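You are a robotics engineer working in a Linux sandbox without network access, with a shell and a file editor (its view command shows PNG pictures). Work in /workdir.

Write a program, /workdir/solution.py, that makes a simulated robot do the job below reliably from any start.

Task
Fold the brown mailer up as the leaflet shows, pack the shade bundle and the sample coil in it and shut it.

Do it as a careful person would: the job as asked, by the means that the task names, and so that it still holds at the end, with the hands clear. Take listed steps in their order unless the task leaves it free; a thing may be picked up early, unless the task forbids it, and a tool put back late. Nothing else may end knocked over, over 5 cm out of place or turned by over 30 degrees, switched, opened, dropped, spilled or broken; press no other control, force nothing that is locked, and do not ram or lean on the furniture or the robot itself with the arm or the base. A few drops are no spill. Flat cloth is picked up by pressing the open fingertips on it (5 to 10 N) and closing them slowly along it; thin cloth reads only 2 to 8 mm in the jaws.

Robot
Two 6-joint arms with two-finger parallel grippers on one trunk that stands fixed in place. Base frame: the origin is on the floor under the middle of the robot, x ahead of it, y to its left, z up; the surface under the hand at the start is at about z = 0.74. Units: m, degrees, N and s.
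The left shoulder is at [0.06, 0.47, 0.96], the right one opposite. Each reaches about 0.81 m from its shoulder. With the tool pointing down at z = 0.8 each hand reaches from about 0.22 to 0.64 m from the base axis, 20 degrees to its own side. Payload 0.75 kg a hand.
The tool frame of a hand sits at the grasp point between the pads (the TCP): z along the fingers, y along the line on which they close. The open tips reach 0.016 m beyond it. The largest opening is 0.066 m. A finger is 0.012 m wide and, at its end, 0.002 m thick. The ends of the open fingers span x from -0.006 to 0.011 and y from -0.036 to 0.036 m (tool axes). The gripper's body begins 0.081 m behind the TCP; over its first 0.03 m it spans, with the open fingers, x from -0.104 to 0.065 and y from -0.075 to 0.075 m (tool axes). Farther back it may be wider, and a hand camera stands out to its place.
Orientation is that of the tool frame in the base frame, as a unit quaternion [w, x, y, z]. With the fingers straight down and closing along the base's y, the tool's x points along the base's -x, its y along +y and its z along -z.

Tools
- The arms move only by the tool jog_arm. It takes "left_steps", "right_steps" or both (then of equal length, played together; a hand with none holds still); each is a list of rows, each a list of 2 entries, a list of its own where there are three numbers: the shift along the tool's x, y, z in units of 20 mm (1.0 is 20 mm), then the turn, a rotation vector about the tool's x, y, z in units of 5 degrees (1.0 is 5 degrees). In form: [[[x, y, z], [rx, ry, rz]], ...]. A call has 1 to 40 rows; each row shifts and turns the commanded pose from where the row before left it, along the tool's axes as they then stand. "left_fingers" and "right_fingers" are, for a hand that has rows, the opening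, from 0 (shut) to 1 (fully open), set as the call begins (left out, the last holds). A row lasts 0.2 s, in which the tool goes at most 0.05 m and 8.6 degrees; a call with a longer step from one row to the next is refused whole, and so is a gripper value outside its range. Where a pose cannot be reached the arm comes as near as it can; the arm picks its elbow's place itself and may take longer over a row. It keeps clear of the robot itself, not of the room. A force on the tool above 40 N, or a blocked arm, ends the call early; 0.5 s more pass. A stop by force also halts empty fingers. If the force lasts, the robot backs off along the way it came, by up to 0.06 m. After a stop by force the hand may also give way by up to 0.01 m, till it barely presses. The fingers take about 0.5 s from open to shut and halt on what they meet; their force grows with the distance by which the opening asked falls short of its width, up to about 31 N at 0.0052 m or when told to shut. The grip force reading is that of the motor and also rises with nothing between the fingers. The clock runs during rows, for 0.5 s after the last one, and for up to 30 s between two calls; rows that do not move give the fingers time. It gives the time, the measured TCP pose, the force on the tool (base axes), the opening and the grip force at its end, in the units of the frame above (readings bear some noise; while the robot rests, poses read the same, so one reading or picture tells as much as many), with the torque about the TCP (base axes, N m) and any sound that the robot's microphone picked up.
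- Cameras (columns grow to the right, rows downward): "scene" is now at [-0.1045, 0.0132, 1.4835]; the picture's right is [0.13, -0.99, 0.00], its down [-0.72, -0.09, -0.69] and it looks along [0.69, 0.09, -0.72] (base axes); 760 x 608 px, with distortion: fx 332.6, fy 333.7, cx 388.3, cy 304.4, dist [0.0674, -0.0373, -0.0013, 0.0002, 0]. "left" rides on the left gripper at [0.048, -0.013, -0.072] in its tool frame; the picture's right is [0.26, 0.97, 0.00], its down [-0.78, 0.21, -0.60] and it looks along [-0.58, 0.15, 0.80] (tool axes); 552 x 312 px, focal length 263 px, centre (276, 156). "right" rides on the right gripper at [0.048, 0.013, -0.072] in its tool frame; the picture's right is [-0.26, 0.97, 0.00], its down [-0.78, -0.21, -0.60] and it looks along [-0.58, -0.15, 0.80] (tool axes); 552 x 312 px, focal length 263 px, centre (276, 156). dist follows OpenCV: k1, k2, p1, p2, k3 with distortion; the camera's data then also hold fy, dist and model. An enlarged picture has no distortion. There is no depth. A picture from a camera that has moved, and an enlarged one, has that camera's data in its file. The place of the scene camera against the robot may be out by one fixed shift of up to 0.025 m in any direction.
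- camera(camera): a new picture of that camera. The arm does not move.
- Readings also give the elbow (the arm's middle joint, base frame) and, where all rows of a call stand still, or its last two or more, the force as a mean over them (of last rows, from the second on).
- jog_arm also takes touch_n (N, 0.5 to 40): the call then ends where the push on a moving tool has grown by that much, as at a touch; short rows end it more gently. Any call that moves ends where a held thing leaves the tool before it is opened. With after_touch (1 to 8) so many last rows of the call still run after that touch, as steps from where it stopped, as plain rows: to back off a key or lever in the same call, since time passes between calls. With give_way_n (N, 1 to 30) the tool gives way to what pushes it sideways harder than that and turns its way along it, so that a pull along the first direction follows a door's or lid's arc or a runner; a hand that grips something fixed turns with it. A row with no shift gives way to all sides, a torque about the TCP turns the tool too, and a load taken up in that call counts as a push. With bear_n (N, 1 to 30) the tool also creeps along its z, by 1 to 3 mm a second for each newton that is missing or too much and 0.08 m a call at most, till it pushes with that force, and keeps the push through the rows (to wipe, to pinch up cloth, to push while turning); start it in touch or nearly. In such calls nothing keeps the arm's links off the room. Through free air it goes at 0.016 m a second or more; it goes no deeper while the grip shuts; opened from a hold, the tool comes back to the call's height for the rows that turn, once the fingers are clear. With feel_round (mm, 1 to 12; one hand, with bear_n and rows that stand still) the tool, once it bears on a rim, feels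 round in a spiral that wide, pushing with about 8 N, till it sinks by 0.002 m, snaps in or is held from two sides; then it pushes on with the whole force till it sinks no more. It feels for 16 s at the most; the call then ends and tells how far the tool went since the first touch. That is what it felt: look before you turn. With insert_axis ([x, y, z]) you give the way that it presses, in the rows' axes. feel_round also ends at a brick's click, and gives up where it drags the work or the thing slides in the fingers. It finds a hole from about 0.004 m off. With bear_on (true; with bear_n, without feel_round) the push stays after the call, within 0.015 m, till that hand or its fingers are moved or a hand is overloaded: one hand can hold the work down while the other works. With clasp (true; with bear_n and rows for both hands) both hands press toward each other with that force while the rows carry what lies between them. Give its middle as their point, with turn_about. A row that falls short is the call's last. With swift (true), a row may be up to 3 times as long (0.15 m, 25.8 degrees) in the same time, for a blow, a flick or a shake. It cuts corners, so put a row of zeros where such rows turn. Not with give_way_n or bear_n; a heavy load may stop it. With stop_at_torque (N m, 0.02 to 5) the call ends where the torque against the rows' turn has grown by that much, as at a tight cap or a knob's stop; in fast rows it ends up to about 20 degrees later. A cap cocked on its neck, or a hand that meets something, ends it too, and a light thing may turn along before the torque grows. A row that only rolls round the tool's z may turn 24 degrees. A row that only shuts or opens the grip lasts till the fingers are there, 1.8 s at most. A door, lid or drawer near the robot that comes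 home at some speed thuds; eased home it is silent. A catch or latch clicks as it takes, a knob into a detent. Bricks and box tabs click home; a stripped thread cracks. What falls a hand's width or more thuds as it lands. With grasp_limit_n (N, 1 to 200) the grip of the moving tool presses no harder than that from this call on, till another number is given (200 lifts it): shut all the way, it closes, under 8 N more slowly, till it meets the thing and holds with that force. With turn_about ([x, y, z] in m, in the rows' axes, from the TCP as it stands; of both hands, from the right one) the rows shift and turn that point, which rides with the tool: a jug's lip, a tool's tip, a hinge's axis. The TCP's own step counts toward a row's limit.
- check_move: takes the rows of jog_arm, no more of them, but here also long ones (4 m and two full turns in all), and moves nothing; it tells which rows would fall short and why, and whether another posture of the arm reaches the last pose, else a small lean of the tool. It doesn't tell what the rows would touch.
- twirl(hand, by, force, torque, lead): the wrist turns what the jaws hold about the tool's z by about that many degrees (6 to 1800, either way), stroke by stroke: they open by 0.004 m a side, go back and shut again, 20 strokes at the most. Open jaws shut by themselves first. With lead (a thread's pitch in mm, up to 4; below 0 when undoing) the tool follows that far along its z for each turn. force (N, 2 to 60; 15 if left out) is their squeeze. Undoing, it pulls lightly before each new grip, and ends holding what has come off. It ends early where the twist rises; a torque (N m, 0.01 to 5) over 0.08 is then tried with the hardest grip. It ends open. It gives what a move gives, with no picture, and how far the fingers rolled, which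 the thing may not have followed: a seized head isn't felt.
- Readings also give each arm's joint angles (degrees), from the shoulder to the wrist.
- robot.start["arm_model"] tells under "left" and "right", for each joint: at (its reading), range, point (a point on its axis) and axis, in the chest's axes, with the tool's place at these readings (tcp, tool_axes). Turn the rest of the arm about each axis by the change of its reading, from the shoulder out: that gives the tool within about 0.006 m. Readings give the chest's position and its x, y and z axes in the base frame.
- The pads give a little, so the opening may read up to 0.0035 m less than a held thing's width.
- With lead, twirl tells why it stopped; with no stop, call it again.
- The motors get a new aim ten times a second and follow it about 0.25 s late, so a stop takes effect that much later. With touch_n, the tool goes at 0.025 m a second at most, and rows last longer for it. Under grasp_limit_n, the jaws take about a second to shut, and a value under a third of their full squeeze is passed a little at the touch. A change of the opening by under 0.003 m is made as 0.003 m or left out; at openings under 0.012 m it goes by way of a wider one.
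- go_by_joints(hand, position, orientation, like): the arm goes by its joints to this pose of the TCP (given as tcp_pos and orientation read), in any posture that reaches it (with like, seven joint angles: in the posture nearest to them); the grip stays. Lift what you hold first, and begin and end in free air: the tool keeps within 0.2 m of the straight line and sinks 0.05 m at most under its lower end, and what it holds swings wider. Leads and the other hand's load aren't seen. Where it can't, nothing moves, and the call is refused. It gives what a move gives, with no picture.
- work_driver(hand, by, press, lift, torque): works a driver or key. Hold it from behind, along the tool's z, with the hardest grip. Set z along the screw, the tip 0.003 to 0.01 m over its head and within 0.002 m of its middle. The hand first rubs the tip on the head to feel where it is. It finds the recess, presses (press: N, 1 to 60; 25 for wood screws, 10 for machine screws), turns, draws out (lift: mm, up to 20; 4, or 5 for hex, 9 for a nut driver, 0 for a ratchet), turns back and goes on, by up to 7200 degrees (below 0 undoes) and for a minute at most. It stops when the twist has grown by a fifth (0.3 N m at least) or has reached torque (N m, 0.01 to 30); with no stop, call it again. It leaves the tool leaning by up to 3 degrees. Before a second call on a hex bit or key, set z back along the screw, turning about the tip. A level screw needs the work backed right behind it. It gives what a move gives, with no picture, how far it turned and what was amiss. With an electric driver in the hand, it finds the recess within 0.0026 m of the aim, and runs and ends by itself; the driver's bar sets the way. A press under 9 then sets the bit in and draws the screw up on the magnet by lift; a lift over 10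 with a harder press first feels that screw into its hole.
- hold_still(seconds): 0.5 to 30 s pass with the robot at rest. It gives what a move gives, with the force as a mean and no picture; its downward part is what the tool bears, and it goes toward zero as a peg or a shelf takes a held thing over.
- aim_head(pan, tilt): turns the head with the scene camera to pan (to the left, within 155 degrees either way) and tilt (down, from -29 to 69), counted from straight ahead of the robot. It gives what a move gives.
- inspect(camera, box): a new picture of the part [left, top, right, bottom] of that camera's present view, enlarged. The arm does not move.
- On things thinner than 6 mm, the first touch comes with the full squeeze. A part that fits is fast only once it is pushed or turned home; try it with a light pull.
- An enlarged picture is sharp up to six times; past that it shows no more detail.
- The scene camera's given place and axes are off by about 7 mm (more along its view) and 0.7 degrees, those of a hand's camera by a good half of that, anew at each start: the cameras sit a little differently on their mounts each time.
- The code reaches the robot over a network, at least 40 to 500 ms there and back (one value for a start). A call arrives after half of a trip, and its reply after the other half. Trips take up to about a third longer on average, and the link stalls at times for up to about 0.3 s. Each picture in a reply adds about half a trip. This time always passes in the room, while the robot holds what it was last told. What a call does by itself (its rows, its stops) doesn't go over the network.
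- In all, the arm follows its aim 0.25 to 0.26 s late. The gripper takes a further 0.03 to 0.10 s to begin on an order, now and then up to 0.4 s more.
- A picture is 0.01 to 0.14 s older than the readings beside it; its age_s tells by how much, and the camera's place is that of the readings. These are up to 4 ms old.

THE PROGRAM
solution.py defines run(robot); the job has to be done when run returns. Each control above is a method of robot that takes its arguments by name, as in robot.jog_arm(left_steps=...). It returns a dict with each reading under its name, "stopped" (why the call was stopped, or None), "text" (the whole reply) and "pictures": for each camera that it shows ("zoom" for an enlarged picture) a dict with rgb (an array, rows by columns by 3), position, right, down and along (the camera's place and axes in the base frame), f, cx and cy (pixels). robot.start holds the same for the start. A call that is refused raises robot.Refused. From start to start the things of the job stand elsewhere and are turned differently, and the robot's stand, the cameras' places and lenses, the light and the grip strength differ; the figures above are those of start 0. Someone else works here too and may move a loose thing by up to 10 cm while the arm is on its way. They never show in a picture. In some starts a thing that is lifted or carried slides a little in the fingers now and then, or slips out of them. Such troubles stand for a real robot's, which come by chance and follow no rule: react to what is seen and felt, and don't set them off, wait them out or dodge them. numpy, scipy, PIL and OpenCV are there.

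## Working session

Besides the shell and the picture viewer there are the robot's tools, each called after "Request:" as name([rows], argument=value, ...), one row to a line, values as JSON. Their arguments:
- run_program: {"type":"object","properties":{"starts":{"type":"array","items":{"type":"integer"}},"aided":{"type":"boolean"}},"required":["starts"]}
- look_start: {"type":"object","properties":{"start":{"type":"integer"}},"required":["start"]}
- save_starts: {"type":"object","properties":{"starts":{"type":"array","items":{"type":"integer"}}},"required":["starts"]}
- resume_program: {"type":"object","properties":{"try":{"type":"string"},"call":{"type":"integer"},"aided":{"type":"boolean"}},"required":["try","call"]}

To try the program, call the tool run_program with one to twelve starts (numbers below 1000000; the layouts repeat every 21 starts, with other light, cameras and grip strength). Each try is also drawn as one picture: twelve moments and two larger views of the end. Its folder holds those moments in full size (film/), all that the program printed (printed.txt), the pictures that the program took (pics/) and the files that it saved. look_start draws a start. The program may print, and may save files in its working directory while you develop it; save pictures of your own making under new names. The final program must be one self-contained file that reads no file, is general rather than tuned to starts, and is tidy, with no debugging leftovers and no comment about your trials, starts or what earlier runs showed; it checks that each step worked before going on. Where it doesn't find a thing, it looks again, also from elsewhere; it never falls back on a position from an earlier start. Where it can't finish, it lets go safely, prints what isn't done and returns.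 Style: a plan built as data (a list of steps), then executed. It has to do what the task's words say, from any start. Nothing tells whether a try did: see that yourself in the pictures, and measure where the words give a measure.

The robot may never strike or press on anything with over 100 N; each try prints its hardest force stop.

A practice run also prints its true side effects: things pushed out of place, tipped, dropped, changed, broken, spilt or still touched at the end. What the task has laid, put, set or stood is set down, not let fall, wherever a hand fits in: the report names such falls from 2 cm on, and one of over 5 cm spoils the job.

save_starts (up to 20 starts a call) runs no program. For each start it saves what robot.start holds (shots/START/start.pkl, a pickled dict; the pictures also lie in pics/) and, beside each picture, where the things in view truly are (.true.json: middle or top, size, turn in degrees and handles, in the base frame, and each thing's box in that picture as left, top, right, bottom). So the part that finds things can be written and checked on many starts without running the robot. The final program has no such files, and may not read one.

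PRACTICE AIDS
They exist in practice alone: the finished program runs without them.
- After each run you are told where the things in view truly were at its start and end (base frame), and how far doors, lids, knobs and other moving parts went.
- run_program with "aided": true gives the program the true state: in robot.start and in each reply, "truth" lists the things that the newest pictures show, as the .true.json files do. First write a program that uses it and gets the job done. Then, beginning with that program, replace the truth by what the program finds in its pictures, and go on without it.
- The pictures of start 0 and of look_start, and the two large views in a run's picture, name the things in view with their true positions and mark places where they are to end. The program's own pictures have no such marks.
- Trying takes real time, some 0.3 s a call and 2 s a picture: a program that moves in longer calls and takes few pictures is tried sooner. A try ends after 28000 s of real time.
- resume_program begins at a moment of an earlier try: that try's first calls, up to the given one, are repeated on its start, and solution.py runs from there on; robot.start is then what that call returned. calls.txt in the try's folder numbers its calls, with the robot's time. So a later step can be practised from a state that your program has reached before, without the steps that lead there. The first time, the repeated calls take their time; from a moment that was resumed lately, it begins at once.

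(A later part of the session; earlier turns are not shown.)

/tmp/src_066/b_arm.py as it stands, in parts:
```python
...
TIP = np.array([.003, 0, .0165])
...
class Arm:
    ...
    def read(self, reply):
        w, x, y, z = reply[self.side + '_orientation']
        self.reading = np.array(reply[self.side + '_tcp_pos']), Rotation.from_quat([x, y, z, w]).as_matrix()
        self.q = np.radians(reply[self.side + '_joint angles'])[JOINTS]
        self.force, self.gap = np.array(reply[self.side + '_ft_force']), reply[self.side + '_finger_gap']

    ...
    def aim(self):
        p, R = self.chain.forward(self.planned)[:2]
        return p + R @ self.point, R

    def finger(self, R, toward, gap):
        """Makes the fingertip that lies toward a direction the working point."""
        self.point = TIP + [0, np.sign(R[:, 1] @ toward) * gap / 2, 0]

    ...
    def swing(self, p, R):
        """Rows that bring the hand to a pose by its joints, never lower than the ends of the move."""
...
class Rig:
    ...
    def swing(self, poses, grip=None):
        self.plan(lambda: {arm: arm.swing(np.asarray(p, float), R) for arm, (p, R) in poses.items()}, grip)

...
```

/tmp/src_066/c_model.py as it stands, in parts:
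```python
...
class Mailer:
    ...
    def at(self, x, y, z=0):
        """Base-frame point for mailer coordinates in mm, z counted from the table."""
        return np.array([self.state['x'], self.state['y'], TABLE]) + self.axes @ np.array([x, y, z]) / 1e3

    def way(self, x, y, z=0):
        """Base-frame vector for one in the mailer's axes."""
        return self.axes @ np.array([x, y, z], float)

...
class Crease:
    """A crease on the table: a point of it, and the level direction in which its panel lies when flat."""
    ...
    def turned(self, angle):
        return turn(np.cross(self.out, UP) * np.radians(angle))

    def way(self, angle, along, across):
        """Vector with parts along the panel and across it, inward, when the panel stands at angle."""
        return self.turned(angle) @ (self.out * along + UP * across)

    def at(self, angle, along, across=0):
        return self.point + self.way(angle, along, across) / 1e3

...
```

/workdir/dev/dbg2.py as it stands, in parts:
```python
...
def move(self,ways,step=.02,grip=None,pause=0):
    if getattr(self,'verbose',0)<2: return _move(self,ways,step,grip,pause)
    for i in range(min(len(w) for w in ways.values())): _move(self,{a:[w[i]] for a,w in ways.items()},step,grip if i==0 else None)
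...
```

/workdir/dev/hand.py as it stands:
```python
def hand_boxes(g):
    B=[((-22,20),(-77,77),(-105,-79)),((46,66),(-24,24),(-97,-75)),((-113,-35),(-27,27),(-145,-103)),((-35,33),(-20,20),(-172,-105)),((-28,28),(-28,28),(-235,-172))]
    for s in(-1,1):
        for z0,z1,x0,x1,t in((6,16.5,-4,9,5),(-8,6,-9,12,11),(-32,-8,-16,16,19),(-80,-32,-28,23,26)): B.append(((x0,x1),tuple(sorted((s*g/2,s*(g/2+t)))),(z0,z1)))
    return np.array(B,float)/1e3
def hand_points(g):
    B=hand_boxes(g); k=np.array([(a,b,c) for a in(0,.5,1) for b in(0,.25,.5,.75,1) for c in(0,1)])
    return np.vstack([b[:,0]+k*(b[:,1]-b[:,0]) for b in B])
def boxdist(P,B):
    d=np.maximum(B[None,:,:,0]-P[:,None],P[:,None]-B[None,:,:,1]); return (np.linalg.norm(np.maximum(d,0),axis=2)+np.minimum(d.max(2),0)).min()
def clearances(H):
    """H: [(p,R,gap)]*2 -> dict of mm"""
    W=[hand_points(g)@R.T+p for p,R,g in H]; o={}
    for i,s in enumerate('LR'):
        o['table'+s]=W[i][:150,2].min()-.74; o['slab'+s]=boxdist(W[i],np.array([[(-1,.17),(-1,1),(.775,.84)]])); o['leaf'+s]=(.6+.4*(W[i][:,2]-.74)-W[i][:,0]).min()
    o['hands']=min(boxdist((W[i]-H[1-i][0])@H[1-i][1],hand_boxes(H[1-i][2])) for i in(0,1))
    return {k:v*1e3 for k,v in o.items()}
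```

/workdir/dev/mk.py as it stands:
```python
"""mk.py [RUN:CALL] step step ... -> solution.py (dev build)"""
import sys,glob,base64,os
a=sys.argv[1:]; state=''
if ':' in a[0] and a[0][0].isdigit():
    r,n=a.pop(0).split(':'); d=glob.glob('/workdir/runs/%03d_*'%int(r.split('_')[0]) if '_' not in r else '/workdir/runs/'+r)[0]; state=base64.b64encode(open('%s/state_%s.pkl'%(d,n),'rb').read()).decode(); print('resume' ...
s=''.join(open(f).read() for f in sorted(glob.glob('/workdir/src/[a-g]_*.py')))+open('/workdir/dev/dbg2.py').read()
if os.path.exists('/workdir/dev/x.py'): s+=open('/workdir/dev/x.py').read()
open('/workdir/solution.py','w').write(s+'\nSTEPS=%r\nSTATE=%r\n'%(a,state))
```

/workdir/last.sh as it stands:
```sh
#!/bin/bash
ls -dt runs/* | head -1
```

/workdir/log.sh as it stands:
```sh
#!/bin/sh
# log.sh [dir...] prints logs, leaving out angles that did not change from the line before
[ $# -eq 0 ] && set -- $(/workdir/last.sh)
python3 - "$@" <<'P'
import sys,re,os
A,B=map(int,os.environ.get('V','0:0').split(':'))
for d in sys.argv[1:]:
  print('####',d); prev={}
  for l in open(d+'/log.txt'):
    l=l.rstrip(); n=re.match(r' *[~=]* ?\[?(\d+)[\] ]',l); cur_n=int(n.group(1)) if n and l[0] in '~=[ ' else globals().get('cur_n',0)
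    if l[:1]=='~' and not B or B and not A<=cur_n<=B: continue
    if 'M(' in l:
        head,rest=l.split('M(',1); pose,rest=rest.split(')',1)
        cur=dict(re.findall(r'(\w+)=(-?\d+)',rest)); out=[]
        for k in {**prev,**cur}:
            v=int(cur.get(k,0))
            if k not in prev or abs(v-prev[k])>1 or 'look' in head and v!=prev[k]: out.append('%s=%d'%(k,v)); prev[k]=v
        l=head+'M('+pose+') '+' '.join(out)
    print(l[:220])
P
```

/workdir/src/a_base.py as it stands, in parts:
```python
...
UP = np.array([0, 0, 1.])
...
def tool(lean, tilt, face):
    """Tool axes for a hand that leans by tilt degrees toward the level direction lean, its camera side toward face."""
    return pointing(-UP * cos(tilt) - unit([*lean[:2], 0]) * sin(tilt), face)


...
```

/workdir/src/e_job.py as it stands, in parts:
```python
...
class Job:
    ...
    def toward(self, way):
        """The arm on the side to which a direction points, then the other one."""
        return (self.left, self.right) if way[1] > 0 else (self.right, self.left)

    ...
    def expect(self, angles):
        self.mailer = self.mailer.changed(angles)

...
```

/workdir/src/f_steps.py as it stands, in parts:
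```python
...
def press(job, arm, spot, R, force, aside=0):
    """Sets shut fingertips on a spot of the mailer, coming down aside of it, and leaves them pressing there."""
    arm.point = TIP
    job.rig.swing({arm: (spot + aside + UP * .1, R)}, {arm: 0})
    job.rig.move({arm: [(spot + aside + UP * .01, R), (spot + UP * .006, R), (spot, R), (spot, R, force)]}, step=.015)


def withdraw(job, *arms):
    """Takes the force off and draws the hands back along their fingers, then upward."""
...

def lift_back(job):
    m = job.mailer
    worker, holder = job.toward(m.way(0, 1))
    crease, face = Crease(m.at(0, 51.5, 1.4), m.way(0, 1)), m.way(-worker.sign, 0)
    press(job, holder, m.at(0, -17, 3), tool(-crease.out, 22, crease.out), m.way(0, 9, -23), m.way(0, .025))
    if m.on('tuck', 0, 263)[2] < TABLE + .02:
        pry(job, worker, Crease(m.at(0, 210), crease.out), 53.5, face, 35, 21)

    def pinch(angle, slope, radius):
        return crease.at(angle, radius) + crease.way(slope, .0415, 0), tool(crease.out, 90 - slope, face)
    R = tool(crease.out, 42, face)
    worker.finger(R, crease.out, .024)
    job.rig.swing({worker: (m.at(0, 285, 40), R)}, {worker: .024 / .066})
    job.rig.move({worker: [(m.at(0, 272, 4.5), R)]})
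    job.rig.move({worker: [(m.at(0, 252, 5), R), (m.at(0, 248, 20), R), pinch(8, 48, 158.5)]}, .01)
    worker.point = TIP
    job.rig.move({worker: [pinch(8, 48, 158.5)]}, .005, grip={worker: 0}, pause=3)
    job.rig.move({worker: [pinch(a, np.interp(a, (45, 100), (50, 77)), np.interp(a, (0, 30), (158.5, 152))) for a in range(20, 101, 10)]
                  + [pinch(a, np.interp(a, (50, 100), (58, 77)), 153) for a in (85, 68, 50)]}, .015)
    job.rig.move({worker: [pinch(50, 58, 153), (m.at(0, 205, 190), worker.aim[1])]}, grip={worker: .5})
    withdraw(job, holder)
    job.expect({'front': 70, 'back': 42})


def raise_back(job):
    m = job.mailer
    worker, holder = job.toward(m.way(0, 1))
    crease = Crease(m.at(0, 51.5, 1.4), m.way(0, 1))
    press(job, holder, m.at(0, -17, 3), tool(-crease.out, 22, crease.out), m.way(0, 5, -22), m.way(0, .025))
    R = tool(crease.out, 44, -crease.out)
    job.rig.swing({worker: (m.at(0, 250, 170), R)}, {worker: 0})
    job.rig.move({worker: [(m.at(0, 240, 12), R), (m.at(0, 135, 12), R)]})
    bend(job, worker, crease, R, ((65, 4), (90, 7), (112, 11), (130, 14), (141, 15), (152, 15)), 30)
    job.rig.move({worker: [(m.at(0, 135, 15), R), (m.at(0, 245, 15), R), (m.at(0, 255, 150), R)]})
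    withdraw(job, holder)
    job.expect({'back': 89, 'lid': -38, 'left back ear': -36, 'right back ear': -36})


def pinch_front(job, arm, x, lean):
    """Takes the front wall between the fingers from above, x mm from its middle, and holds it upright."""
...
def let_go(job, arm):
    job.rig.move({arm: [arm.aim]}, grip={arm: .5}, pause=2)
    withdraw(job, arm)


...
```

```bash
cd /workdir && python3 - <<'E'
import re
s=open('src/f_steps.py').read()
a=s.index('def lift_back(job):'); b=s.index('def raise_back(job):')
s=s[:a]+'''def lift_back(job):
    """Tips the blank up by its front wall, takes the tuck flap's edge as it rises, and swings lid and back wall up by it."""
    m = job.mailer
    worker, holder = job.toward(m.way(0, 1))
    crease, hinge, face = Crease(m.at(0, 51.5, 1.4), m.way(0, 1)), Crease(m.at(0, -51.5), m.way(0, -1)), m.way(-worker.sign, 0)

    def pinch(angle, slope, radius):
        return crease.at(angle, radius) + crease.way(slope, .0415, 0), tool(crease.out, 90 - slope, face)
    R = tool(crease.out, 42, face)
    worker.finger(R, crease.out, .04)
    pinch_front(job, holder, 0, 0)
    upright = holder.aim
    job.rig.swing({worker: (m.at(0, 310, 50), R)}, {worker: .04 / .066})
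    job.rig.move({worker: [(m.at(0, 300, 25), R), (m.at(0, 275, 7), R)]})
    job.rig.move({holder: [(hinge.at(t, 38) + UP * .002, hinge.turned(t - 90) @ upright[1]) for t in (78, 66)]}, pause=2)
    job.rig.move({worker: [(m.at(0, 250, 8), R)]}, .01)
    job.rig.move({worker: [(m.at(0, 248, 20), R), pinch(8, 48, 158.5)], holder: [upright, upright]}, .01)
    worker.point = TIP
    job.rig.move({worker: [pinch(8, 48, 158.5)]}, .005, grip={worker: 0}, pause=3)
    let_go(job, holder)
    press(job, holder, m.at(0, -17, 3), tool(-crease.out, 22, crease.out), m.way(0, 9, -23), m.way(0, .025))
    job.rig.move({worker: [pinch(a, np.interp(a, (45, 100), (50, 77)), np.interp(a, (0, 30), (158.5, 152))) for a in range(20, 101, 10)]
                  + [pinch(a, np.interp(a, (50, 100), (58, 77)), 153) for a in (85, 68, 50)]}, .015)
    job.rig.move({worker: [pinch(50, 58, 153), (m.at(0, 205, 190), worker.aim[1])]}, grip={worker: .5})
    withdraw(job, holder)
    job.expect({'front': 70, 'back': 42})


'''+s[b:]
open('src/f_steps.py','w').write(s)
E
python3 dev/fuzz.py 20 'lift the back' 2>&1 | tail -5; ls runs/076_start12/state*; python3 dev/mk.py 076_start12:101 'lift_back!' park look
```

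```text
runs/076_start12/state_101.pkl
runs/076_start12/state_117.pkl
runs/076_start12/state_133.pkl
runs/076_start12/state_45.pkl
runs/076_start12/state_47.pkl
runs/076_start12/state_57.pkl
runs/076_start12/state_6.pkl
runs/076_start12/state_61.pkl
runs/076_start12/state_65.pkl
runs/076_start12/state_69.pkl
runs/076_start12/state_85.pkl
resume runs/076_start12 101
```

Request:
resume_program(try="runs/076_start12", call=101, aided=true)

```text
start 12: the program ran to its end; ended at 304 s after 19 calls; force stops 0; side effects: none; picture: runs/078_start12/film.png
truly, at the start (base frame, m): brown mailer middle [0.401, 0.007, 0.741], turned -43.0 degrees; shade bundle middle [0.534, -0.311, 0.748], turned -62.0 degrees; brown mailer inside top [0.404, 0.01, 0.743], turned -43.0 degrees; sample coil middle [0.325, 0.315, 0.749], turned 19.0 degrees; brown mailer front wall middle [0.347, -0.052, 0.741], turned to 0.0 degrees (shut 90.0, open 0.0); brown mailer right front ear middle [0.43, -0.127, 0.741], turned to -0.0 degrees (shut 90.0, open 0.0); brown mailer left wall top middle [0.286, 0.113, 0.741], turned to -0.0 degrees (shut 90.0, open 0.0); brown mailer left inner wall middle [0.263, 0.134, 0.741], turned to -0.0 degrees (shut 90.0, open 0.0); brown mailer left outer wall middle [0.311, 0.091, 0.741], turned to -0.0 degrees (shut 90.0, open 0.0); brown mailer left front ear middle [0.265, 0.025, 0.741], turned to -0.0 degrees (shut 90.0, open 0.0); brown mailer right outer wall middle [0.492, -0.076, 0.741], turned to -0.0 degrees (shut 90.0, open 0.0); brown mailer left back ear middle [0.372, 0.142, 0.741], turned to 0.0 degrees (shut 90.0, open 0.0); brown mailer right wall top middle [0.516, -0.098, 0.741], turned to -0.0 degrees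 (shut 90.0, open 0.0); brown mailer right inner wall middle [0.539, -0.12, 0.741], turned to -0.0 degrees (shut 90.0, open 0.0); brown mailer back wall middle [0.456, 0.067, 0.741], turned to -0.0 degrees (shut 90.0, open 0.0); brown mailer left lid wing middle [0.434, 0.196, 0.741], turned to 0.0 degrees (shut 90.0, open 0.0)
truly, at the end (base frame, m): brown mailer middle [0.355, -0.05, 0.741], turned -4.0 degrees; shade bundle middle [0.534, -0.311, 0.748], turned -62.0 degrees; brown mailer inside top [0.355, -0.046, 0.743], turned -4.0 degrees; sample coil middle [0.501, 0.312, 0.749], turned 19.0 degrees; brown mailer tuck flap middle [0.369, 0.186, 0.742], turned to 0.7 degrees (shut 90.0, open 0.0); brown mailer front wall middle [0.351, -0.11, 0.769], turned to 71.7 degrees (shut 90.0, open 0.0); brown mailer left front ear middle [0.239, -0.104, 0.768], turned to -3.9 degrees (shut 90.0, open 0.0); brown mailer lid middle [0.365, 0.11, 0.742], turned to -0.0 degrees (shut 90.0, open 0.0); brown mailer right front ear middle [0.463, -0.118, 0.768], turned to -3.9 degrees (shut 90.0, open 0.0); brown mailer left lid wing middle [0.261, 0.117, 0.742], turned to 0.1 degrees (shut 90.0, open 0.0); brown mailer right lid wing middle [0.468, 0.104, 0.742], turned to 0.2 degrees (shut 90.0, open 0.0); brown mailer back wall middle [0.36, 0.031, 0.742], turned to 0.0 degrees (shut 90.0, open 0.0); brown mailer left outer wall middle [0.232, -0.042, 0.742], turned to 0.2 degrees (shut 90.0, open 0.0); brown mailer left back ear middle [0.247, 0.037, 0.742], turned to 0.1 degrees (shut 90.0, open 0.0); brown mailer right outer wall middle [0.477, -0.057, 0.742], turned to 0.2 degrees (shut 90.0, open 0.0); brown mailer left wall top middle [0.199, -0.04, 0.742], turned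 to -0.0 degrees (shut 90.0, open 0.0)
truly, parts that move: brown mailer front wall turns from 90 (shut) to 0 (open) degrees: 0 at the start, 0 to 142.2 on the way, 71.7 at the end; brown mailer right front ear turns from 90 (shut) to 0 (open) degrees: -0 at the start, -16.1 to -0 on the way, -3.9 at the end; brown mailer left wall top turns from 90 (shut) to 0 (open) degrees: -0 at the start, -0 to -0 on the way, -0 at the end; brown mailer left inner wall turns from 90 (shut) to 0 (open) degrees: -0 at the start, -0 to -0 on the way, -0 at the end; brown mailer left outer wall turns from 90 (shut) to 0 (open) degrees: -0 at the start, -0 to 0.2 on the way, 0.2 at the end; brown mailer left front ear turns from 90 (shut) to 0 (open) degrees: -0 at the start, -16.1 to 0.1 on the way, -3.9 at the end; brown mailer right outer wall turns from 90 (shut) to 0 (open) degrees: -0 at the start, -0 to 0.3 on the way, 0.2 at the end; brown mailer left back ear turns from 90 (shut) to 0 (open) degrees: 0 at the start, 0 to 0.2 on the way, 0.1 at the end
```

```bash
cd /workdir && ./log.sh
```

```text
#### runs/078_start12
== lift_back
[102] r [ -1 -65 132] e[-1 -1 1] F[-3 -6 1] M(356,-47,-4.0) F=70 Lfe=-4 Rfe=-4
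[103] r [ 1 -64 38] e[1 0 3] F[2 0 2] M(356,-47,-4.0) 
[104] r [ 0 -52 39] e[0 3 3] F[-1 0 4] M(354,-56,-2.8) F=88
[105] r [ 0 -50 39] e[ 1 -2 1] F[-3 -5 1] M(356,-50,-3.4) 
[106] l [ 1 311 51] e[-1 0 1] F[ 3 -1 1] M(357,-49,-3.4) 
[107] l [ 0 274 7] e[-2 -2 0] F[-5 1 3] M(357,-48,-3.4) 
[108] r [ 1 -65 36] e[0 1 0] F[ 4 5 -3] M(355,-48,-3.7) F=66
[109] l [ 0 250 9] e[-2 -1 1] F[-4 3 2] M(355,-48,-3.7) 
[110] l [ -1 237 54] e[-2 -1 0] F[-1 0 -3] r [ 0 -50 39] e[ 0 -1 1] F[-2 -5 1] M(356,-49,-3.7) F=89
[111] l [ 1 237 56] e[ 0 -1 1] F[ 1 -1 3] M(356,-49,-3.7) 
[112] r [ 0 -50 39] e[ 0 -1 1] F[-1 -1 -1] M(356,-49,-3.4) F=85
[113] r [ -1 -50 139] e[ 0 0 -1] F[ 0 1 -3] M(356,-49,-3.4) 
[114] r [ -1 12 104] e[0 2 1] F[1 2 2] M(356,-49,-3.4) 
[115] r [ 1 -13 4] e[0 1 1] F[ 4 -3 16] M(355,-50,-3.4) F=72
[116] l [ 3 174 155] e[ 1 -1 2] F[ 5 -4 -1] M(355,-50,-3.4) 
[117] l [ 1 207 188] e[-2 0 -2] F[ 3 -1 -2] M(355,-49,-3.4) 
[118] r [ -1 -32 135] e[-2 1 -1] F[-2 -1 -3] M(355,-50,-3.4) 
   saved 118
== park
   saved 119
== look
[120] look M(355,-50,-3.4) 
   saved 120
```

```bash
cd /workdir && sed -i "s/hinge.turned(t - 90) @ upright\[1\]) for t in (78, 66)\]}, pause=2)/hinge.turned(t - 90) @ upright[1]) for t in m['front'] - np.array([0, 8, 14, 20, 26])]}, pause=2)/" src/f_steps.py && python3 dev/mk.py 076_start12:101 'lift_back!!' park look
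```

```text
resume runs/076_start12 101
```

Request:
resume_program(try="runs/076_start12", call=101, aided=true)

```text
start 12: the program ran to its end; ended at 319 s after 45 calls; force stops 0; side effects: none; picture: runs/079_start12/film.png
truly, at the start (base frame, m): brown mailer middle [0.401, 0.007, 0.741], turned -43.0 degrees; shade bundle middle [0.534, -0.311, 0.748], turned -62.0 degrees; brown mailer inside top [0.404, 0.01, 0.743], turned -43.0 degrees; sample coil middle [0.325, 0.315, 0.749], turned 19.0 degrees; brown mailer front wall middle [0.347, -0.052, 0.741], turned to 0.0 degrees (shut 90.0, open 0.0); brown mailer right front ear middle [0.43, -0.127, 0.741], turned to -0.0 degrees (shut 90.0, open 0.0); brown mailer left wall top middle [0.286, 0.113, 0.741], turned to -0.0 degrees (shut 90.0, open 0.0); brown mailer left inner wall middle [0.263, 0.134, 0.741], turned to -0.0 degrees (shut 90.0, open 0.0); brown mailer left outer wall middle [0.311, 0.091, 0.741], turned to -0.0 degrees (shut 90.0, open 0.0); brown mailer left front ear middle [0.265, 0.025, 0.741], turned to -0.0 degrees (shut 90.0, open 0.0); brown mailer right outer wall middle [0.492, -0.076, 0.741], turned to -0.0 degrees (shut 90.0, open 0.0); brown mailer left back ear middle [0.372, 0.142, 0.741], turned to 0.0 degrees (shut 90.0, open 0.0); brown mailer right wall top middle [0.516, -0.098, 0.741], turned to -0.0 degrees (shut 90.0, open 0.0); brown mailer right inner wall middle [0.539, -0.12, 0.741], turned to -0.0 degrees (shut 90.0, open 0.0); brown mailer back wall middle [0.456, 0.067, 0.741], turned to -0.0 degrees (shut 90.0, open 0.0); brown mailer left lid wing middle [0.434, 0.196, 0.741], turned to 0.0 degrees (shut 90.0, open 0.0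)
truly, at the end (base frame, m): brown mailer middle [0.355, -0.034, 0.741], turned -2.0 degrees; shade bundle middle [0.534, -0.311, 0.748], turned -62.0 degrees; brown mailer inside top [0.355, -0.03, 0.743], turned -2.0 degrees; sample coil middle [0.501, 0.312, 0.749], turned 19.0 degrees; brown mailer tuck flap middle [0.363, 0.16, 0.858], turned to 0.3 degrees (shut 90.0, open 0.0); brown mailer lid middle [0.36, 0.102, 0.81], turned to 0.7 degrees (shut 90.0, open 0.0); brown mailer left lid wing middle [0.257, 0.106, 0.81], turned to 0.1 degrees (shut 90.0, open 0.0); brown mailer front wall middle [0.352, -0.097, 0.769], turned to 68.0 degrees (shut 90.0, open 0.0); brown mailer right lid wing middle [0.464, 0.097, 0.81], turned to 0.1 degrees (shut 90.0, open 0.0); brown mailer left front ear middle [0.24, -0.093, 0.767], turned to -3.9 degrees (shut 90.0, open 0.0); brown mailer right front ear middle [0.464, -0.102, 0.767], turned to -3.9 degrees (shut 90.0, open 0.0); brown mailer back wall middle [0.358, 0.04, 0.76], turned to 38.7 degrees (shut 90.0, open 0.0); brown mailer left back ear middle [0.245, 0.043, 0.759], turned to 0.1 degrees (shut 90.0, open 0.0); brown mailer right back ear middle [0.47, 0.034, 0.759], turned to 0.2 degrees (shut 90.0, open 0.0); brown mailer left outer wall middle [0.232, -0.029, 0.742], turned to 0.4 degrees (shut 90.0, open 0.0); brown mailer right outer wall middle [0.478, -0.04, 0.742], turned to 0.5 degrees (shut 90.0, open 0.0)
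truly, parts that move: brown mailer front wall turns from 90 (shut) to 0 (open) degrees: 0 at the start, 0 to 99.1 on the way, 68 at the end; brown mailer right front ear turns from 90 (shut) to 0 (open) degrees: -0 at the start, -3.9 to -0 on the way, -3.9 at the end; brown mailer left wall top turns from 90 (shut) to 0 (open) degrees: -0 at the start, -0 to -0 on the way, -0 at the end; brown mailer left inner wall turns from 90 (shut) to 0 (open) degrees: -0 at the start, -0 to -0 on the way, -0 at the end; brown mailer left outer wall turns from 90 (shut) to 0 (open) degrees: -0 at the start, -0 to 1 on the way, 0.4 at the end; brown mailer left front ear turns from 90 (shut) to 0 (open) degrees: -0 at the start, -3.9 to -0 on the way, -3.9 at the end; brown mailer right outer wall turns from 90 (shut) to 0 (open) degrees: -0 at the start, -0 to 1.2 on the way, 0.5 at the end; brown mailer left back ear turns from 90 (shut) to 0 (open) degrees: 0 at the start, 0 to 0.1 on the way, 0.1 at the end
```

```bash
cd /workdir && ./log.sh
```

```text
#### runs/079_start12
== lift_back
[102] r [ -1 -65 131] e[-1 -1 1] F[-3 -6 1] M(356,-47,-4.0) F=70 Lfe=-4 Rfe=-4
[103] r [ 2 -63 73] e[2 1 3] F[2 1 2] M(356,-47,-4.0) 
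[104] r [ 1 -63 38] e[1 1 3] F[1 1 2] M(356,-47,-4.0) 
[105] r [ 1 -53 40] e[1 5 4] F[1 2 6] M(354,-53,-3.1) F=86
[106] r [ 0 -50 40] e[ 0 -1 2] F[-3 -5 2] M(355,-49,-3.1) F=89
[107] l [ 6 310 51] e[ 0 -1 1] F[1 0 2] M(355,-48,-3.1) 
[108] l [ 4 300 25] e[-2 -1 0] F[-3 2 3] M(355,-48,-3.1) 
[109] l [ 3 274 8] e[-3 -2 1] F[-3 1 3] M(355,-48,-3.1) 
[110] r [ 1 -62 38] e[1 1 1] F[ 3 4 -2] M(354,-48,-2.8) F=70
[111] r [ 2 -68 36] e[0 1 1] F[ 4 4 -2] M(352,-47,-2.8) F=62
[112] r [ 3 -71 35] e[-1 1 2] F[1 1 1] M(352,-48,-3.4) F=56
[113] r [ 3 -74 32] e[0 1 1] F[0 1 3] M(352,-48,-3.4 t3) F=53
[114] r [ 3 -77 29] e[0 1 1] F[2 1 3] M(352,-48,-3.4 t6) F=51
[115] l [ 5 249 9] e[-2 -1 1] F[-4 1 2] M(352,-47,-3.4 t6) 
[116] l [ 2 246 20] e[ 0 -1 0] F[ 2 0 -4] r [ 2 -51 40] e[0 1 2] F[-4 -4 3] M(354,-46,-4.0 t4) F=93 B=2 Lid=2
[117] l [ 2 238 53] e[-1 1 -1] F[-1 2 -4] r [ 2 -50 40] e[1 1 2] F[-4 -6 4] M(354,-48,-3.7 t10) F=99
[118] l [ 1 220 57] e[ -5 -10 3] F[ 1 -5 1] M(352,-40,-3.7 t3) F=90 B=5 Lid=8 T=27
[119] r [ -5 -60 40] e[-1 4 2] F[-2 -1 1] M(359,-34,-2.8 t3) F=85
[120] r [ -4 -61 40] e[-1 4 2] F[-2 -1 1] M(359,-33,-2.8 t3) 
[121] r [ -6 -64 67] e[-2 1 -1] F[-1 -1 -4] M(359,-33,-2.8 t3) 
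[122] r [ -5 -64 140] e[-3 2 0] F[-1 0 -4] M(358,-33,-3.1 t3) T=29
[123] r [ -1 -5 105] e[0 1 2] F[1 1 2] M(358,-33,-2.8 t2) 
[124] r [-1 -6 15] e[0 1 2] F[1 2 1] M(358,-32,-3.1 t2) 
[125] r [ 0 -29 9] e[0 3 0] F[ 3 5 -2] M(357,-32,-3.1 t3) F=65
[126] r [ 0 -30 5] e[0 2 2] F[-1 -1 2] M(357,-32,-3.1 t3) F=61
[127] r [ -1 -29 4] e[0 3 1] F[ 5 -1 13] M(357,-32,-2.8 t2) 
[128] l [ 2 209 83] e[-3 2 -3] F[-4 3 -3] M(356,-31,-3.1 t2) B=14 Lid=12 T=22
[129] l [ 2 198 106] e[-2 4 -4] F[-1 3 -3] M(356,-31,-3.1 t3) B=20 T=14
[130] l [ 2 183 127] e[-2 4 -3] F[-3 4 -3] M(356,-31,-3.1 t4) F=63 B=29 T=6
[131] l [ 3 162 148] e[-1 4 -3] F[-2 4 -4] M(356,-31,-3.1 t4) B=40 Lid=10 T=0
[132] l [ 3 138 166] e[-1 4 -2] F[-5 6 -1] M(356,-31,-3.1 t5) B=50 T=-5 Ro=1
[133] l [ 2 111 178] e[ 0 4 -3] F[-4 7 -1] M(356,-31,-3.1 t5) B=61 Lid=8 T=-10
[134] l [ 3 82 187] e[ 0 4 -3] F[-5 8 -2] M(356,-31,-3.1 t5) B=72 Lid=6 T=-14
[135] l [ 3 54 189] e[ 1 6 -4] F[-5 8 -2] M(356,-31,-3.1 t6) B=82 T=-18 Lo=1
[136] l [ 2 25 188] e[ 1 6 -4] F[-6 10 -1] M(356,-31,-3.1 t6) F=65 B=92 Lid=4 T=-22
[137] l [ 3 64 189] e[ 0 1 -4] F[ 6 -7 -2] M(356,-31,-3.1 t6) B=80 T=-15
[138] l [ 3 110 179] e[ 0 -1 -2] F[ 5 -6 -2] M(356,-31,-3.1 t5) B=65 T=-7
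[139] l [ 1 153 153] e[-2 -2 -1] F[ 6 -6 -4] M(356,-31,-3.4 t3) F=61 B=50 T=2
[140] l [ 3 155 154] e[-1 -1 0] F[ 5 -4 -1] M(355,-31,-3.4) F=58 Lid=2 T=0
[141] l [ 4 188 191] e[ 0 -1 1] F[ 5 -3 -1] M(355,-31,-3.4) B=40 Lid=0
[142] r [ 0 -29 5] e[-1 2 2] F[ 0 0 -1] M(355,-33,-2.1) 
[143] r [ 0 -40 31] e[0 1 0] F[ 4 4 -4] M(355,-34,-2.2) F=68
[144] r [ -1 -48 136] e[-1 0 -1] F[ 0 0 -3] M(355,-34,-2.2) 
   saved 144
== park
   saved 145
== look
[146] look M(355,-34,-2.2) B=39 Ro=0 Lo=0
   saved 146
```

```bash
cd /workdir && python3 - <<'E'
s=open('src/f_steps.py').read()
old=s[s.index("    job.rig.move({holder: [(hinge.at(t, 38)"):s.index("    job.rig.move({worker: [pinch(a, np.interp(a, (45, 100)")]
new='''    job.rig.move({holder: [(hinge.at(t, 38) + UP * .002, hinge.turned(t - 90) @ upright[1]) for t in np.linspace(90, m['front'] - 30, 4)]}, pause=2)
    job.rig.move({worker: [(m.at(0, 250, 8), R)]}, .01)
    job.rig.move({holder: [upright]})
    let_go(job, holder)
    press(job, holder, m.at(0, -17, 3), tool(-crease.out, 22, crease.out), m.way(0, 9, -23), m.way(0, .025))
    job.rig.move({worker: [(m.at(0, 248, 20), R), pinch(8, 48, 158.5)]}, .01, grip={worker: .024 / .066})
    worker.point = TIP
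    job.rig.move({worker: [pinch(8, 48, 158.5)]}, .005, grip={worker: 0}, pause=3)
'''
s=s.replace(old,new)
s=s.replace("""    job.rig.move({worker: [(m.at(0, 248, 20), R), pinch(8, 48, 158.5)]}, .01, grip={worker: .024 / .066})
""","""    worker.finger(R, crease.out, .024)
    job.rig.move({worker: [(m.at(0, 248, 20), R), pinch(8, 48, 158.5)]}, .01, grip={worker: .024 / .066})
""")
open('src/f_steps.py','w').write(s)
E
sed -n '/^def lift_back/,/^def raise_back/p' src/f_steps.py; python3 dev/mk.py 077_start10:104 'lift_back!' park look
```

```text
def lift_back(job):
    """Tips the blank up by its front wall, takes the tuck flap's edge as it rises, and swings lid and back wall up by it."""
    m = job.mailer
    worker, holder = job.toward(m.way(0, 1))
    crease, hinge, face = Crease(m.at(0, 51.5, 1.4), m.way(0, 1)), Crease(m.at(0, -51.5), m.way(0, -1)), m.way(-worker.sign, 0)

    def pinch(angle, slope, radius):
        return crease.at(angle, radius) + crease.way(slope, .0415, 0), tool(crease.out, 90 - slope, face)
    R = tool(crease.out, 42, face)
    worker.finger(R, crease.out, .04)
    pinch_front(job, holder, 0, 0)
    upright = holder.aim
    job.rig.swing({worker: (m.at(0, 310, 50), R)}, {worker: .04 / .066})
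    job.rig.move({worker: [(m.at(0, 300, 25), R), (m.at(0, 275, 7), R)]})
    job.rig.move({holder: [(hinge.at(t, 38) + UP * .002, hinge.turned(t - 90) @ upright[1]) for t in np.linspace(90, m['front'] - 30, 4)]}, pause=2)
    job.rig.move({worker: [(m.at(0, 250, 8), R)]}, .01)
    job.rig.move({holder: [upright]})
    let_go(job, holder)
    press(job, holder, m.at(0, -17, 3), tool(-crease.out, 22, crease.out), m.way(0, 9, -23), m.way(0, .025))
    worker.finger(R, crease.out, .024)
    job.rig.move({worker: [(m.at(0, 248, 20), R), pinch(8, 48, 158.5)]}, .01, grip={worker: .024 / .066})
    worker.point = TIP
    job.rig.move({worker: [pinch(8, 48, 158.5)]}, .005, grip={worker: 0}, pause=3)
    job.rig.move({worker: [pinch(a, np.interp(a, (45, 100), (50, 77)), np.interp(a, (0, 30), (158.5, 152))) for a in range(20, 101, 10)]
                  + [pinch(a, np.interp(a, (50, 100), (58, 77)), 153) for a in (85, 68, 50)]}, .015)
    job.rig.move({worker: [pinch(50, 58, 153), (m.at(0, 205, 190), worker.aim[1])]}, grip={worker: .5})
    withdraw(job, holder)
    job.expect({'front': 70, 'back': 42})


def raise_back(job):
resume runs/077_start10 104
```

```bash
cd /workdir && python3 dev/fuzz.py 20 'lift' | tail -3; python3 dev/mk.py plan
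```

```text
lift_back | -stepl=-19@lift_back+16 -stepr=-18@lift_back+16 
```

Request:
run_program(starts=[9,10,11,12], aided=true)

```text
start 9: the program ran to its end; ended at 1025 s after 407 calls; force stops 0; side effects: none; picture: runs/080_start9/film.png
truly, at the start (base frame, m): brown mailer middle [0.375, -0.029, 0.741], turned -38.0 degrees; shade bundle middle [0.354, -0.317, 0.748], turned -120.0 degrees; brown mailer inside top [0.378, -0.026, 0.743], turned -38.0 degrees; sample coil middle [0.368, 0.335, 0.749], turned -146.0 degrees; brown mailer right front ear middle [0.415, -0.161, 0.741], turned to -0.0 degrees (shut 90.0, open 0.0); brown mailer front wall middle [0.326, -0.092, 0.741], turned to 0.0 degrees (shut 90.0, open 0.0); brown mailer left back ear middle [0.335, 0.103, 0.741], turned to 0.0 degrees (shut 90.0, open 0.0); brown mailer right outer wall middle [0.472, -0.104, 0.741], turned to -0.0 degrees (shut 90.0, open 0.0); brown mailer left lid wing middle [0.392, 0.162, 0.741], turned to 0.0 degrees (shut 90.0, open 0.0); brown mailer right wall top middle [0.498, -0.124, 0.741], turned to -0.0 degrees (shut 90.0, open 0.0); brown mailer left wall top middle [0.252, 0.067, 0.741], turned to -0.0 degrees (shut 90.0, open 0.0); brown mailer left outer wall middle [0.278, 0.047, 0.741], turned to -0.0 degrees (shut 90.0, open 0.0); brown mailer left inner wall middle [0.227, 0.087, 0.741], turned to -0.0 degrees (shut 90.0, open 0.0); brown mailer right inner wall middle [0.523, -0.144, 0.741], turned to -0.0 degrees (shut 90.0, open 0.0); brown mailer back wall middle [0.425, 0.035, 0.741], turned to -0.0 degrees (shut 90.0, open 0.0); brown mailer lid middle [0.474, 0.098, 0.741], turned to -0.0 degrees (shut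 90.0, open 0.0)
truly, at the end (base frame, m): brown mailer middle [0.356, -0.003, 0.741], turned -89.0 degrees; sample coil middle [0.358, 0.001, 0.769], turned -54.0 degrees; brown mailer right wall top middle [0.358, -0.093, 0.801], turned to 87.2 degrees (shut 90.0, open 0.0); brown mailer left wall top middle [0.354, 0.087, 0.801], turned to 88.6 degrees (shut 90.0, open 0.0); brown mailer right outer wall middle [0.358, -0.097, 0.771], turned to 89.5 degrees (shut 90.0, open 0.0); brown mailer right front ear middle [0.329, -0.094, 0.77], turned to 89.4 degrees (shut 90.0, open 0.0); brown mailer right inner wall middle [0.358, -0.09, 0.772], turned to 92.1 degrees (shut 90.0, open 0.0); brown mailer left outer wall middle [0.354, 0.09, 0.771], turned to 89.5 degrees (shut 90.0, open 0.0); brown mailer right lid wing middle [0.359, -0.082, 0.777], turned to 99.4 degrees (shut 90.0, open 0.0); brown mailer left front ear middle [0.324, 0.086, 0.77], turned to 89.4 degrees (shut 90.0, open 0.0); brown mailer left inner wall middle [0.354, 0.083, 0.772], turned to 90.7 degrees (shut 90.0, open 0.0); brown mailer left lid wing middle [0.355, 0.075, 0.777], turned to 99.6 degrees (shut 90.0, open 0.0); brown mailer lid middle [0.356, -0.003, 0.798], turned to 91.4 degrees (shut 90.0, open 0.0); brown mailer front wall middle [0.304, -0.005, 0.771], turned to 89.2 degrees (shut 90.0, open 0.0); brown mailer tuck flap middle [0.307, -0.005, 0.77], turned to 88.2 degrees (shut 90.0, open 0.0); brown mailer back wall middle [0.407, -0.002, 0.771], turned to 91.3 degrees (shut 90.0, open 0.0)
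truly, parts that move: brown mailer right front ear turns from 90 (shut) to 0 (open) degrees: -0 at the start, -12.9 to 154.6 on the way, 89.4 at the end; brown mailer front wall turns from 90 (shut) to 0 (open) degrees: 0 at the start, 0 to 141.1 on the way, 89.2 at the end; brown mailer left back ear turns from 90 (shut) to 0 (open) degrees: 0 at the start, -46.4 to 156.7 on the way, 89.5 at the end; brown mailer right outer wall turns from 90 (shut) to 0 (open) degrees: -0 at the start, -0 to 90.3 on the way, 89.5 at the end; brown mailer left lid wing turns from 90 (shut) to 0 (open) degrees: 0 at the start, -0.1 to 172 on the way, 99.6 at the end; brown mailer right wall top turns from 90 (shut) to 0 (open) degrees: -0 at the start, -0.1 to 88 on the way, 87.2 at the end; brown mailer left wall top turns from 90 (shut) to 0 (open) degrees: -0 at the start, -0 to 99.2 on the way, 88.6 at the end; brown mailer left outer wall turns from 90 (shut) to 0 (open) degrees: -0 at the start, -0 to 90.4 on the way, 89.5 at the end

start 10: the program ran to its end; ended at 542 s after 211 calls; force stops 0; side effects: none; picture: runs/080_start10/film.png
truly, at the start (base frame, m): brown mailer middle [0.341, -0.02, 0.741], turned -39.0 degrees; shade bundle middle [0.369, -0.254, 0.748], turned -65.0 degrees; brown mailer inside top [0.344, -0.017, 0.743], turned -39.0 degrees; sample coil middle [0.433, 0.377, 0.749], turned 45.0 degrees; brown mailer left lid wing middle [0.363, 0.17, 0.741], turned to 0.0 degrees (shut 90.0, open 0.0); brown mailer right front ear middle [0.378, -0.153, 0.741], turned to -0.0 degrees (shut 90.0, open 0.0); brown mailer right outer wall middle [0.437, -0.098, 0.741], turned to -0.0 degrees (shut 90.0, open 0.0); brown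 mailer right wall top middle [0.462, -0.119, 0.741], turned to -0.0 degrees (shut 90.0, open 0.0); brown mailer left back ear middle [0.305, 0.113, 0.741], turned to 0.0 degrees (shut 90.0, open 0.0); brown mailer right inner wall middle [0.487, -0.139, 0.741], turned to -0.0 degrees (shut 90.0, open 0.0); brown mailer lid middle [0.443, 0.104, 0.741], turned to -0.0 degrees (shut 90.0, open 0.0); brown mailer tuck flap middle [0.491, 0.163, 0.741], turned to -0.0 degrees (shut 90.0, open 0.0); brown mailer front wall middle [0.29, -0.083, 0.741], turned to 0.0 degrees (shut 90.0, open 0.0); brown mailer back wall middle [0.393, 0.043, 0.741], turned to -0.0 degrees (shut 90.0, open 0.0); brown mailer right back ear middle [0.479, -0.03, 0.741], turned to 0.0 degrees (shut 90.0, open 0.0); brown mailer left outer wall middle [0.246, 0.058, 0.741], turned to -0.0 degrees (shut 90.0, open 0.0)
truly, at the end (base frame, m): brown mailer middle [0.356, 0.005, 0.741], turned -87.0 degrees; shade bundle middle [0.53, -0.299, 0.748], turned -65.0 degrees; brown mailer inside top [0.36, 0.005, 0.743], turned -87.0 degrees; sample coil middle [0.504, 0.379, 0.749], turned 45.0 degrees; brown mailer left inner wall middle [0.346, 0.192, 0.742], turned to -0.0 degrees (shut 90.0, open 0.0); brown mailer right inner wall middle [0.366, -0.183, 0.742], turned to -0.0 degrees (shut 90.0, open 0.0); brown mailer left lid wing middle [0.444, 0.113, 0.838], turned to 0.2 degrees (shut 90.0, open 0.0); brown mailer left wall top middle [0.347, 0.16, 0.742], turned to 0.0 degrees (shut 90.0, open 0.0); brown mailer right wall top middle [0.364, -0.151, 0.742], turned to -0.0 degrees (shut 90.0, open 0.0); brown mailer right lid wing middle [0.455, -0.094, 0.838], turned to 0.7 degrees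 (shut 90.0, open 0.0); brown mailer left front ear middle [0.318, 0.1, 0.772], turned to 71.6 degrees (shut 90.0, open 0.0); brown mailer left outer wall middle [0.349, 0.127, 0.742], turned to 0.6 degrees (shut 90.0, open 0.0); brown mailer left back ear middle [0.385, 0.096, 0.773], turned to 89.6 degrees (shut 90.0, open 0.0); brown mailer right front ear middle [0.329, -0.091, 0.772], turned to 80.2 degrees (shut 90.0, open 0.0); brown mailer right outer wall middle [0.362, -0.118, 0.742], turned to 0.4 degrees (shut 90.0, open 0.0); brown mailer right back ear middle [0.395, -0.084, 0.773], turned to 88.9 degrees (shut 90.0, open 0.0)
truly, parts that move: brown mailer left lid wing turns from 90 (shut) to 0 (open) degrees: 0 at the start, 0 to 0.3 on the way, 0.2 at the end; brown mailer right front ear turns from 90 (shut) to 0 (open) degrees: -0 at the start, -13 to 162.2 on the way, 80.2 at the end; brown mailer right outer wall turns from 90 (shut) to 0 (open) degrees: -0 at the start, -0 to 0.8 on the way, 0.4 at the end; brown mailer right wall top turns from 90 (shut) to 0 (open) degrees: -0 at the start, -0 to -0 on the way, -0 at the end; brown mailer left back ear turns from 90 (shut) to 0 (open) degrees: 0 at the start, -27.9 to 159.8 on the way, 89.6 at the end; brown mailer right inner wall turns from 90 (shut) to 0 (open) degrees: -0 at the start, -0 to -0 on the way, -0 at the end; brown mailer lid turns from 90 (shut) to 0 (open) degrees: -0 at the start, -59.4 to 9.6 on the way, -31 at the end; brown mailer tuck flap turns from 90 (shut) to 0 (open) degrees: -0 at the start, -0 to 24.3 on the way, 0.7 at the end

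start 11: the program ran to its end; ended at 1105 s after 425 calls; force stops 1, the hardest at 40 N; side effects: none; picture: runs/080_start11/film.png
truly, at the start (base frame, m): brown mailer middle [0.485, 0.015, 0.741], turned 73.0 degrees; shade bundle middle [0.377, -0.266, 0.748], turned 27.0 degrees; brown mailer inside top [0.481, 0.016, 0.743], turned 73.0 degrees; sample coil middle [0.35, 0.295, 0.749], turned -9.0 degrees; brown mailer right lid wing middle [0.361, 0.16, 0.741], turned to 0.0 degrees (shut 90.0, open 0.0); brown mailer right back ear middle [0.441, 0.145, 0.741], turned to 0.0 degrees (shut 90.0, open 0.0); brown mailer right wall top middle [0.53, 0.164, 0.741], turned to -0.0 degrees (shut 90.0, open 0.0); brown mailer right inner wall middle [0.539, 0.195, 0.741], turned to -0.0 degrees (shut 90.0, open 0.0); brown mailer right outer wall middle [0.52, 0.133, 0.741], turned to -0.0 degrees (shut 90.0, open 0.0); brown mailer lid middle [0.331, 0.061, 0.741], turned to -0.0 degrees (shut 90.0, open 0.0); brown mailer back wall middle [0.407, 0.038, 0.741], turned to -0.0 degrees (shut 90.0, open 0.0); brown mailer left back ear middle [0.377, -0.07, 0.741], turned to 0.0 degrees (shut 90.0, open 0.0); brown mailer left lid wing middle [0.302, -0.039, 0.741], turned to 0.0 degrees (shut 90.0, open 0.0); brown mailer tuck flap middle [0.259, 0.082, 0.741], turned to -0.0 degrees (shut 90.0, open 0.0); brown mailer left wall top middle [0.441, -0.134, 0.741], turned to -0.0 degrees (shut 90.0, open 0.0); brown mailer left inner wall middle [0.432, -0.165, 0.741], turned to -0.0 degrees (shut 90.0, open 0.0)
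truly, at the end (base frame, m): brown mailer middle [0.355, -0.001, 0.741], turned -88.0 degrees; sample coil middle [0.355, 0.005, 0.769], turned 83.0 degrees; brown mailer left wall top middle [0.352, 0.09, 0.801], turned to 87.5 degrees (shut 90.0, open 0.0); brown mailer right wall top middle [0.359, -0.091, 0.801], turned to 83.4 degrees (shut 90.0, open 0.0); brown mailer left outer wall middle [0.352, 0.093, 0.771], turned to 89.5 degrees (shut 90.0, open 0.0); brown mailer right outer wall middle [0.359, -0.094, 0.771], turned to 89.6 degrees (shut 90.0, open 0.0); brown mailer right front ear middle [0.33, -0.092, 0.77], turned to 89.4 degrees (shut 90.0, open 0.0); brown mailer left front ear middle [0.322, 0.088, 0.77], turned to 89.4 degrees (shut 90.0, open 0.0); brown mailer left inner wall middle [0.352, 0.086, 0.772], turned to 91.8 degrees (shut 90.0, open 0.0); brown mailer right inner wall middle [0.359, -0.087, 0.773], turned to 95.8 degrees (shut 90.0, open 0.0); brown mailer left lid wing middle [0.353, 0.078, 0.777], turned to 99.8 degrees (shut 90.0, open 0.0); brown mailer right lid wing middle [0.36, -0.079, 0.777], turned to 99.7 degrees (shut 90.0, open 0.0); brown mailer lid middle [0.356, -0.001, 0.798], turned to 91.4 degrees (shut 90.0, open 0.0); brown mailer front wall middle [0.304, -0.003, 0.771], turned to 89.1 degrees (shut 90.0, open 0.0); brown mailer tuck flap middle [0.307, -0.003, 0.77], turned to 88.2 degrees (shut 90.0, open 0.0); brown mailer back wall middle [0.406, 0.002, 0.771], turned to 91.3 degrees (shut 90.0, open 0.0)
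truly, parts that move: brown mailer right lid wing turns from 90 (shut) to 0 (open) degrees: 0 at the start, -21.3 to 172 on the way, 99.7 at the end; brown mailer right back ear turns from 90 (shut) to 0 (open) degrees: 0 at the start, -42.1 to 158.7 on the way, 89.5 at the end; brown mailer right wall top turns from 90 (shut) to 0 (open) degrees: -0 at the start, -0.1 to 84.4 on the way, 83.4 at the end; brown mailer right inner wall turns from 90 (shut) to 0 (open) degrees: -0 at the start, -0.1 to 110.8 on the way, 95.8 at the end; brown mailer right outer wall turns from 90 (shut) to 0 (open) degrees: -0 at the start, -0 to 90.4 on the way, 89.6 at the end; brown mailer lid turns from 90 (shut) to 0 (open) degrees: -0 at the start, -62.7 to 91.4 on the way, 91.4 at the end; brown mailer back wall turns from 90 (shut) to 0 (open) degrees: -0 at the start, -0.6 to 150.2 on the way, 91.3 at the end; brown mailer left back ear turns from 90 (shut) to 0 (open) degrees: 0 at the start, -42.1 to 159.3 on the way, 89.5 at the end

start 12: the program ran to its end; ended at 514 s after 202 calls; force stops 0; side effects: none; picture: runs/080_start12/film.png
truly, at the start (base frame, m): brown mailer middle [0.401, 0.007, 0.741], turned -43.0 degrees; shade bundle middle [0.534, -0.311, 0.748], turned -62.0 degrees; brown mailer inside top [0.404, 0.01, 0.743], turned -43.0 degrees; sample coil middle [0.325, 0.315, 0.749], turned 19.0 degrees; brown mailer front wall middle [0.347, -0.052, 0.741], turned to 0.0 degrees (shut 90.0, open 0.0); brown mailer right front ear middle [0.43, -0.127, 0.741], turned to -0.0 degrees (shut 90.0, open 0.0); brown mailer left wall top middle [0.286, 0.113, 0.741], turned to -0.0 degrees (shut 90.0, open 0.0); brown mailer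 left inner wall middle [0.263, 0.134, 0.741], turned to -0.0 degrees (shut 90.0, open 0.0); brown mailer left outer wall middle [0.311, 0.091, 0.741], turned to -0.0 degrees (shut 90.0, open 0.0); brown mailer left front ear middle [0.265, 0.025, 0.741], turned to -0.0 degrees (shut 90.0, open 0.0); brown mailer right outer wall middle [0.492, -0.076, 0.741], turned to -0.0 degrees (shut 90.0, open 0.0); brown mailer left back ear middle [0.372, 0.142, 0.741], turned to 0.0 degrees (shut 90.0, open 0.0); brown mailer right wall top middle [0.516, -0.098, 0.741], turned to -0.0 degrees (shut 90.0, open 0.0); brown mailer right inner wall middle [0.539, -0.12, 0.741], turned to -0.0 degrees (shut 90.0, open 0.0); brown mailer back wall middle [0.456, 0.067, 0.741], turned to -0.0 degrees (shut 90.0, open 0.0); brown mailer left lid wing middle [0.434, 0.196, 0.741], turned to 0.0 degrees (shut 90.0, open 0.0)
truly, at the end (base frame, m): brown mailer middle [0.358, 0.003, 0.741], turned -88.0 degrees; shade bundle middle [0.534, -0.311, 0.748], turned -62.0 degrees; brown mailer inside top [0.362, 0.003, 0.743], turned -88.0 degrees; sample coil middle [0.499, 0.311, 0.749], turned 19.0 degrees; brown mailer left inner wall middle [0.351, 0.191, 0.742], turned to 0.0 degrees (shut 90.0, open 0.0); brown mailer right inner wall middle [0.366, -0.185, 0.742], turned to 0.0 degrees (shut 90.0, open 0.0); brown mailer left lid wing middle [0.443, 0.11, 0.839], turned to 0.1 degrees (shut 90.0, open 0.0); brown mailer left wall top middle [0.352, 0.159, 0.742], turned to 0.0 degrees (shut 90.0, open 0.0); brown mailer right lid wing middle [0.451, -0.097, 0.84], turned to 1.3 degrees (shut 90.0, open 0.0); brown mailer right wall top middle [0.364, -0.153, 0.742], turned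 to -0.0 degrees (shut 90.0, open 0.0); brown mailer right front ear middle [0.329, -0.095, 0.772], turned to 71.2 degrees (shut 90.0, open 0.0); brown mailer left front ear middle [0.322, 0.095, 0.772], turned to 81.5 degrees (shut 90.0, open 0.0); brown mailer left outer wall middle [0.353, 0.126, 0.742], turned to 0.6 degrees (shut 90.0, open 0.0); brown mailer left back ear middle [0.387, 0.095, 0.772], turned to 87.1 degrees (shut 90.0, open 0.0); brown mailer right outer wall middle [0.363, -0.12, 0.742], turned to 0.3 degrees (shut 90.0, open 0.0); brown mailer right back ear middle [0.394, -0.086, 0.772], turned to 88.5 degrees (shut 90.0, open 0.0)
truly, parts that move: brown mailer front wall turns from 90 (shut) to 0 (open) degrees: 0 at the start, 0 to 140.8 on the way, 84.2 at the end; brown mailer right front ear turns from 90 (shut) to 0 (open) degrees: -0 at the start, -12.5 to 158 on the way, 71.2 at the end; brown mailer left wall top turns from 90 (shut) to 0 (open) degrees: -0 at the start, -0 to 0.1 on the way, 0 at the end; brown mailer left inner wall turns from 90 (shut) to 0 (open) degrees: -0 at the start, -0 to -0 on the way, 0 at the end; brown mailer left outer wall turns from 90 (shut) to 0 (open) degrees: -0 at the start, -0 to 0.6 on the way, 0.6 at the end; brown mailer left front ear turns from 90 (shut) to 0 (open) degrees: -0 at the start, -12.5 to 166 on the way, 81.5 at the end; brown mailer right outer wall turns from 90 (shut) to 0 (open) degrees: -0 at the start, -0 to 0.9 on the way, 0.3 at the end; brown mailer left back ear turns from 90 (shut) to 0 (open) degrees: 0 at the start, -28.8 to 155.5 on the way, 87.1 at the end
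```

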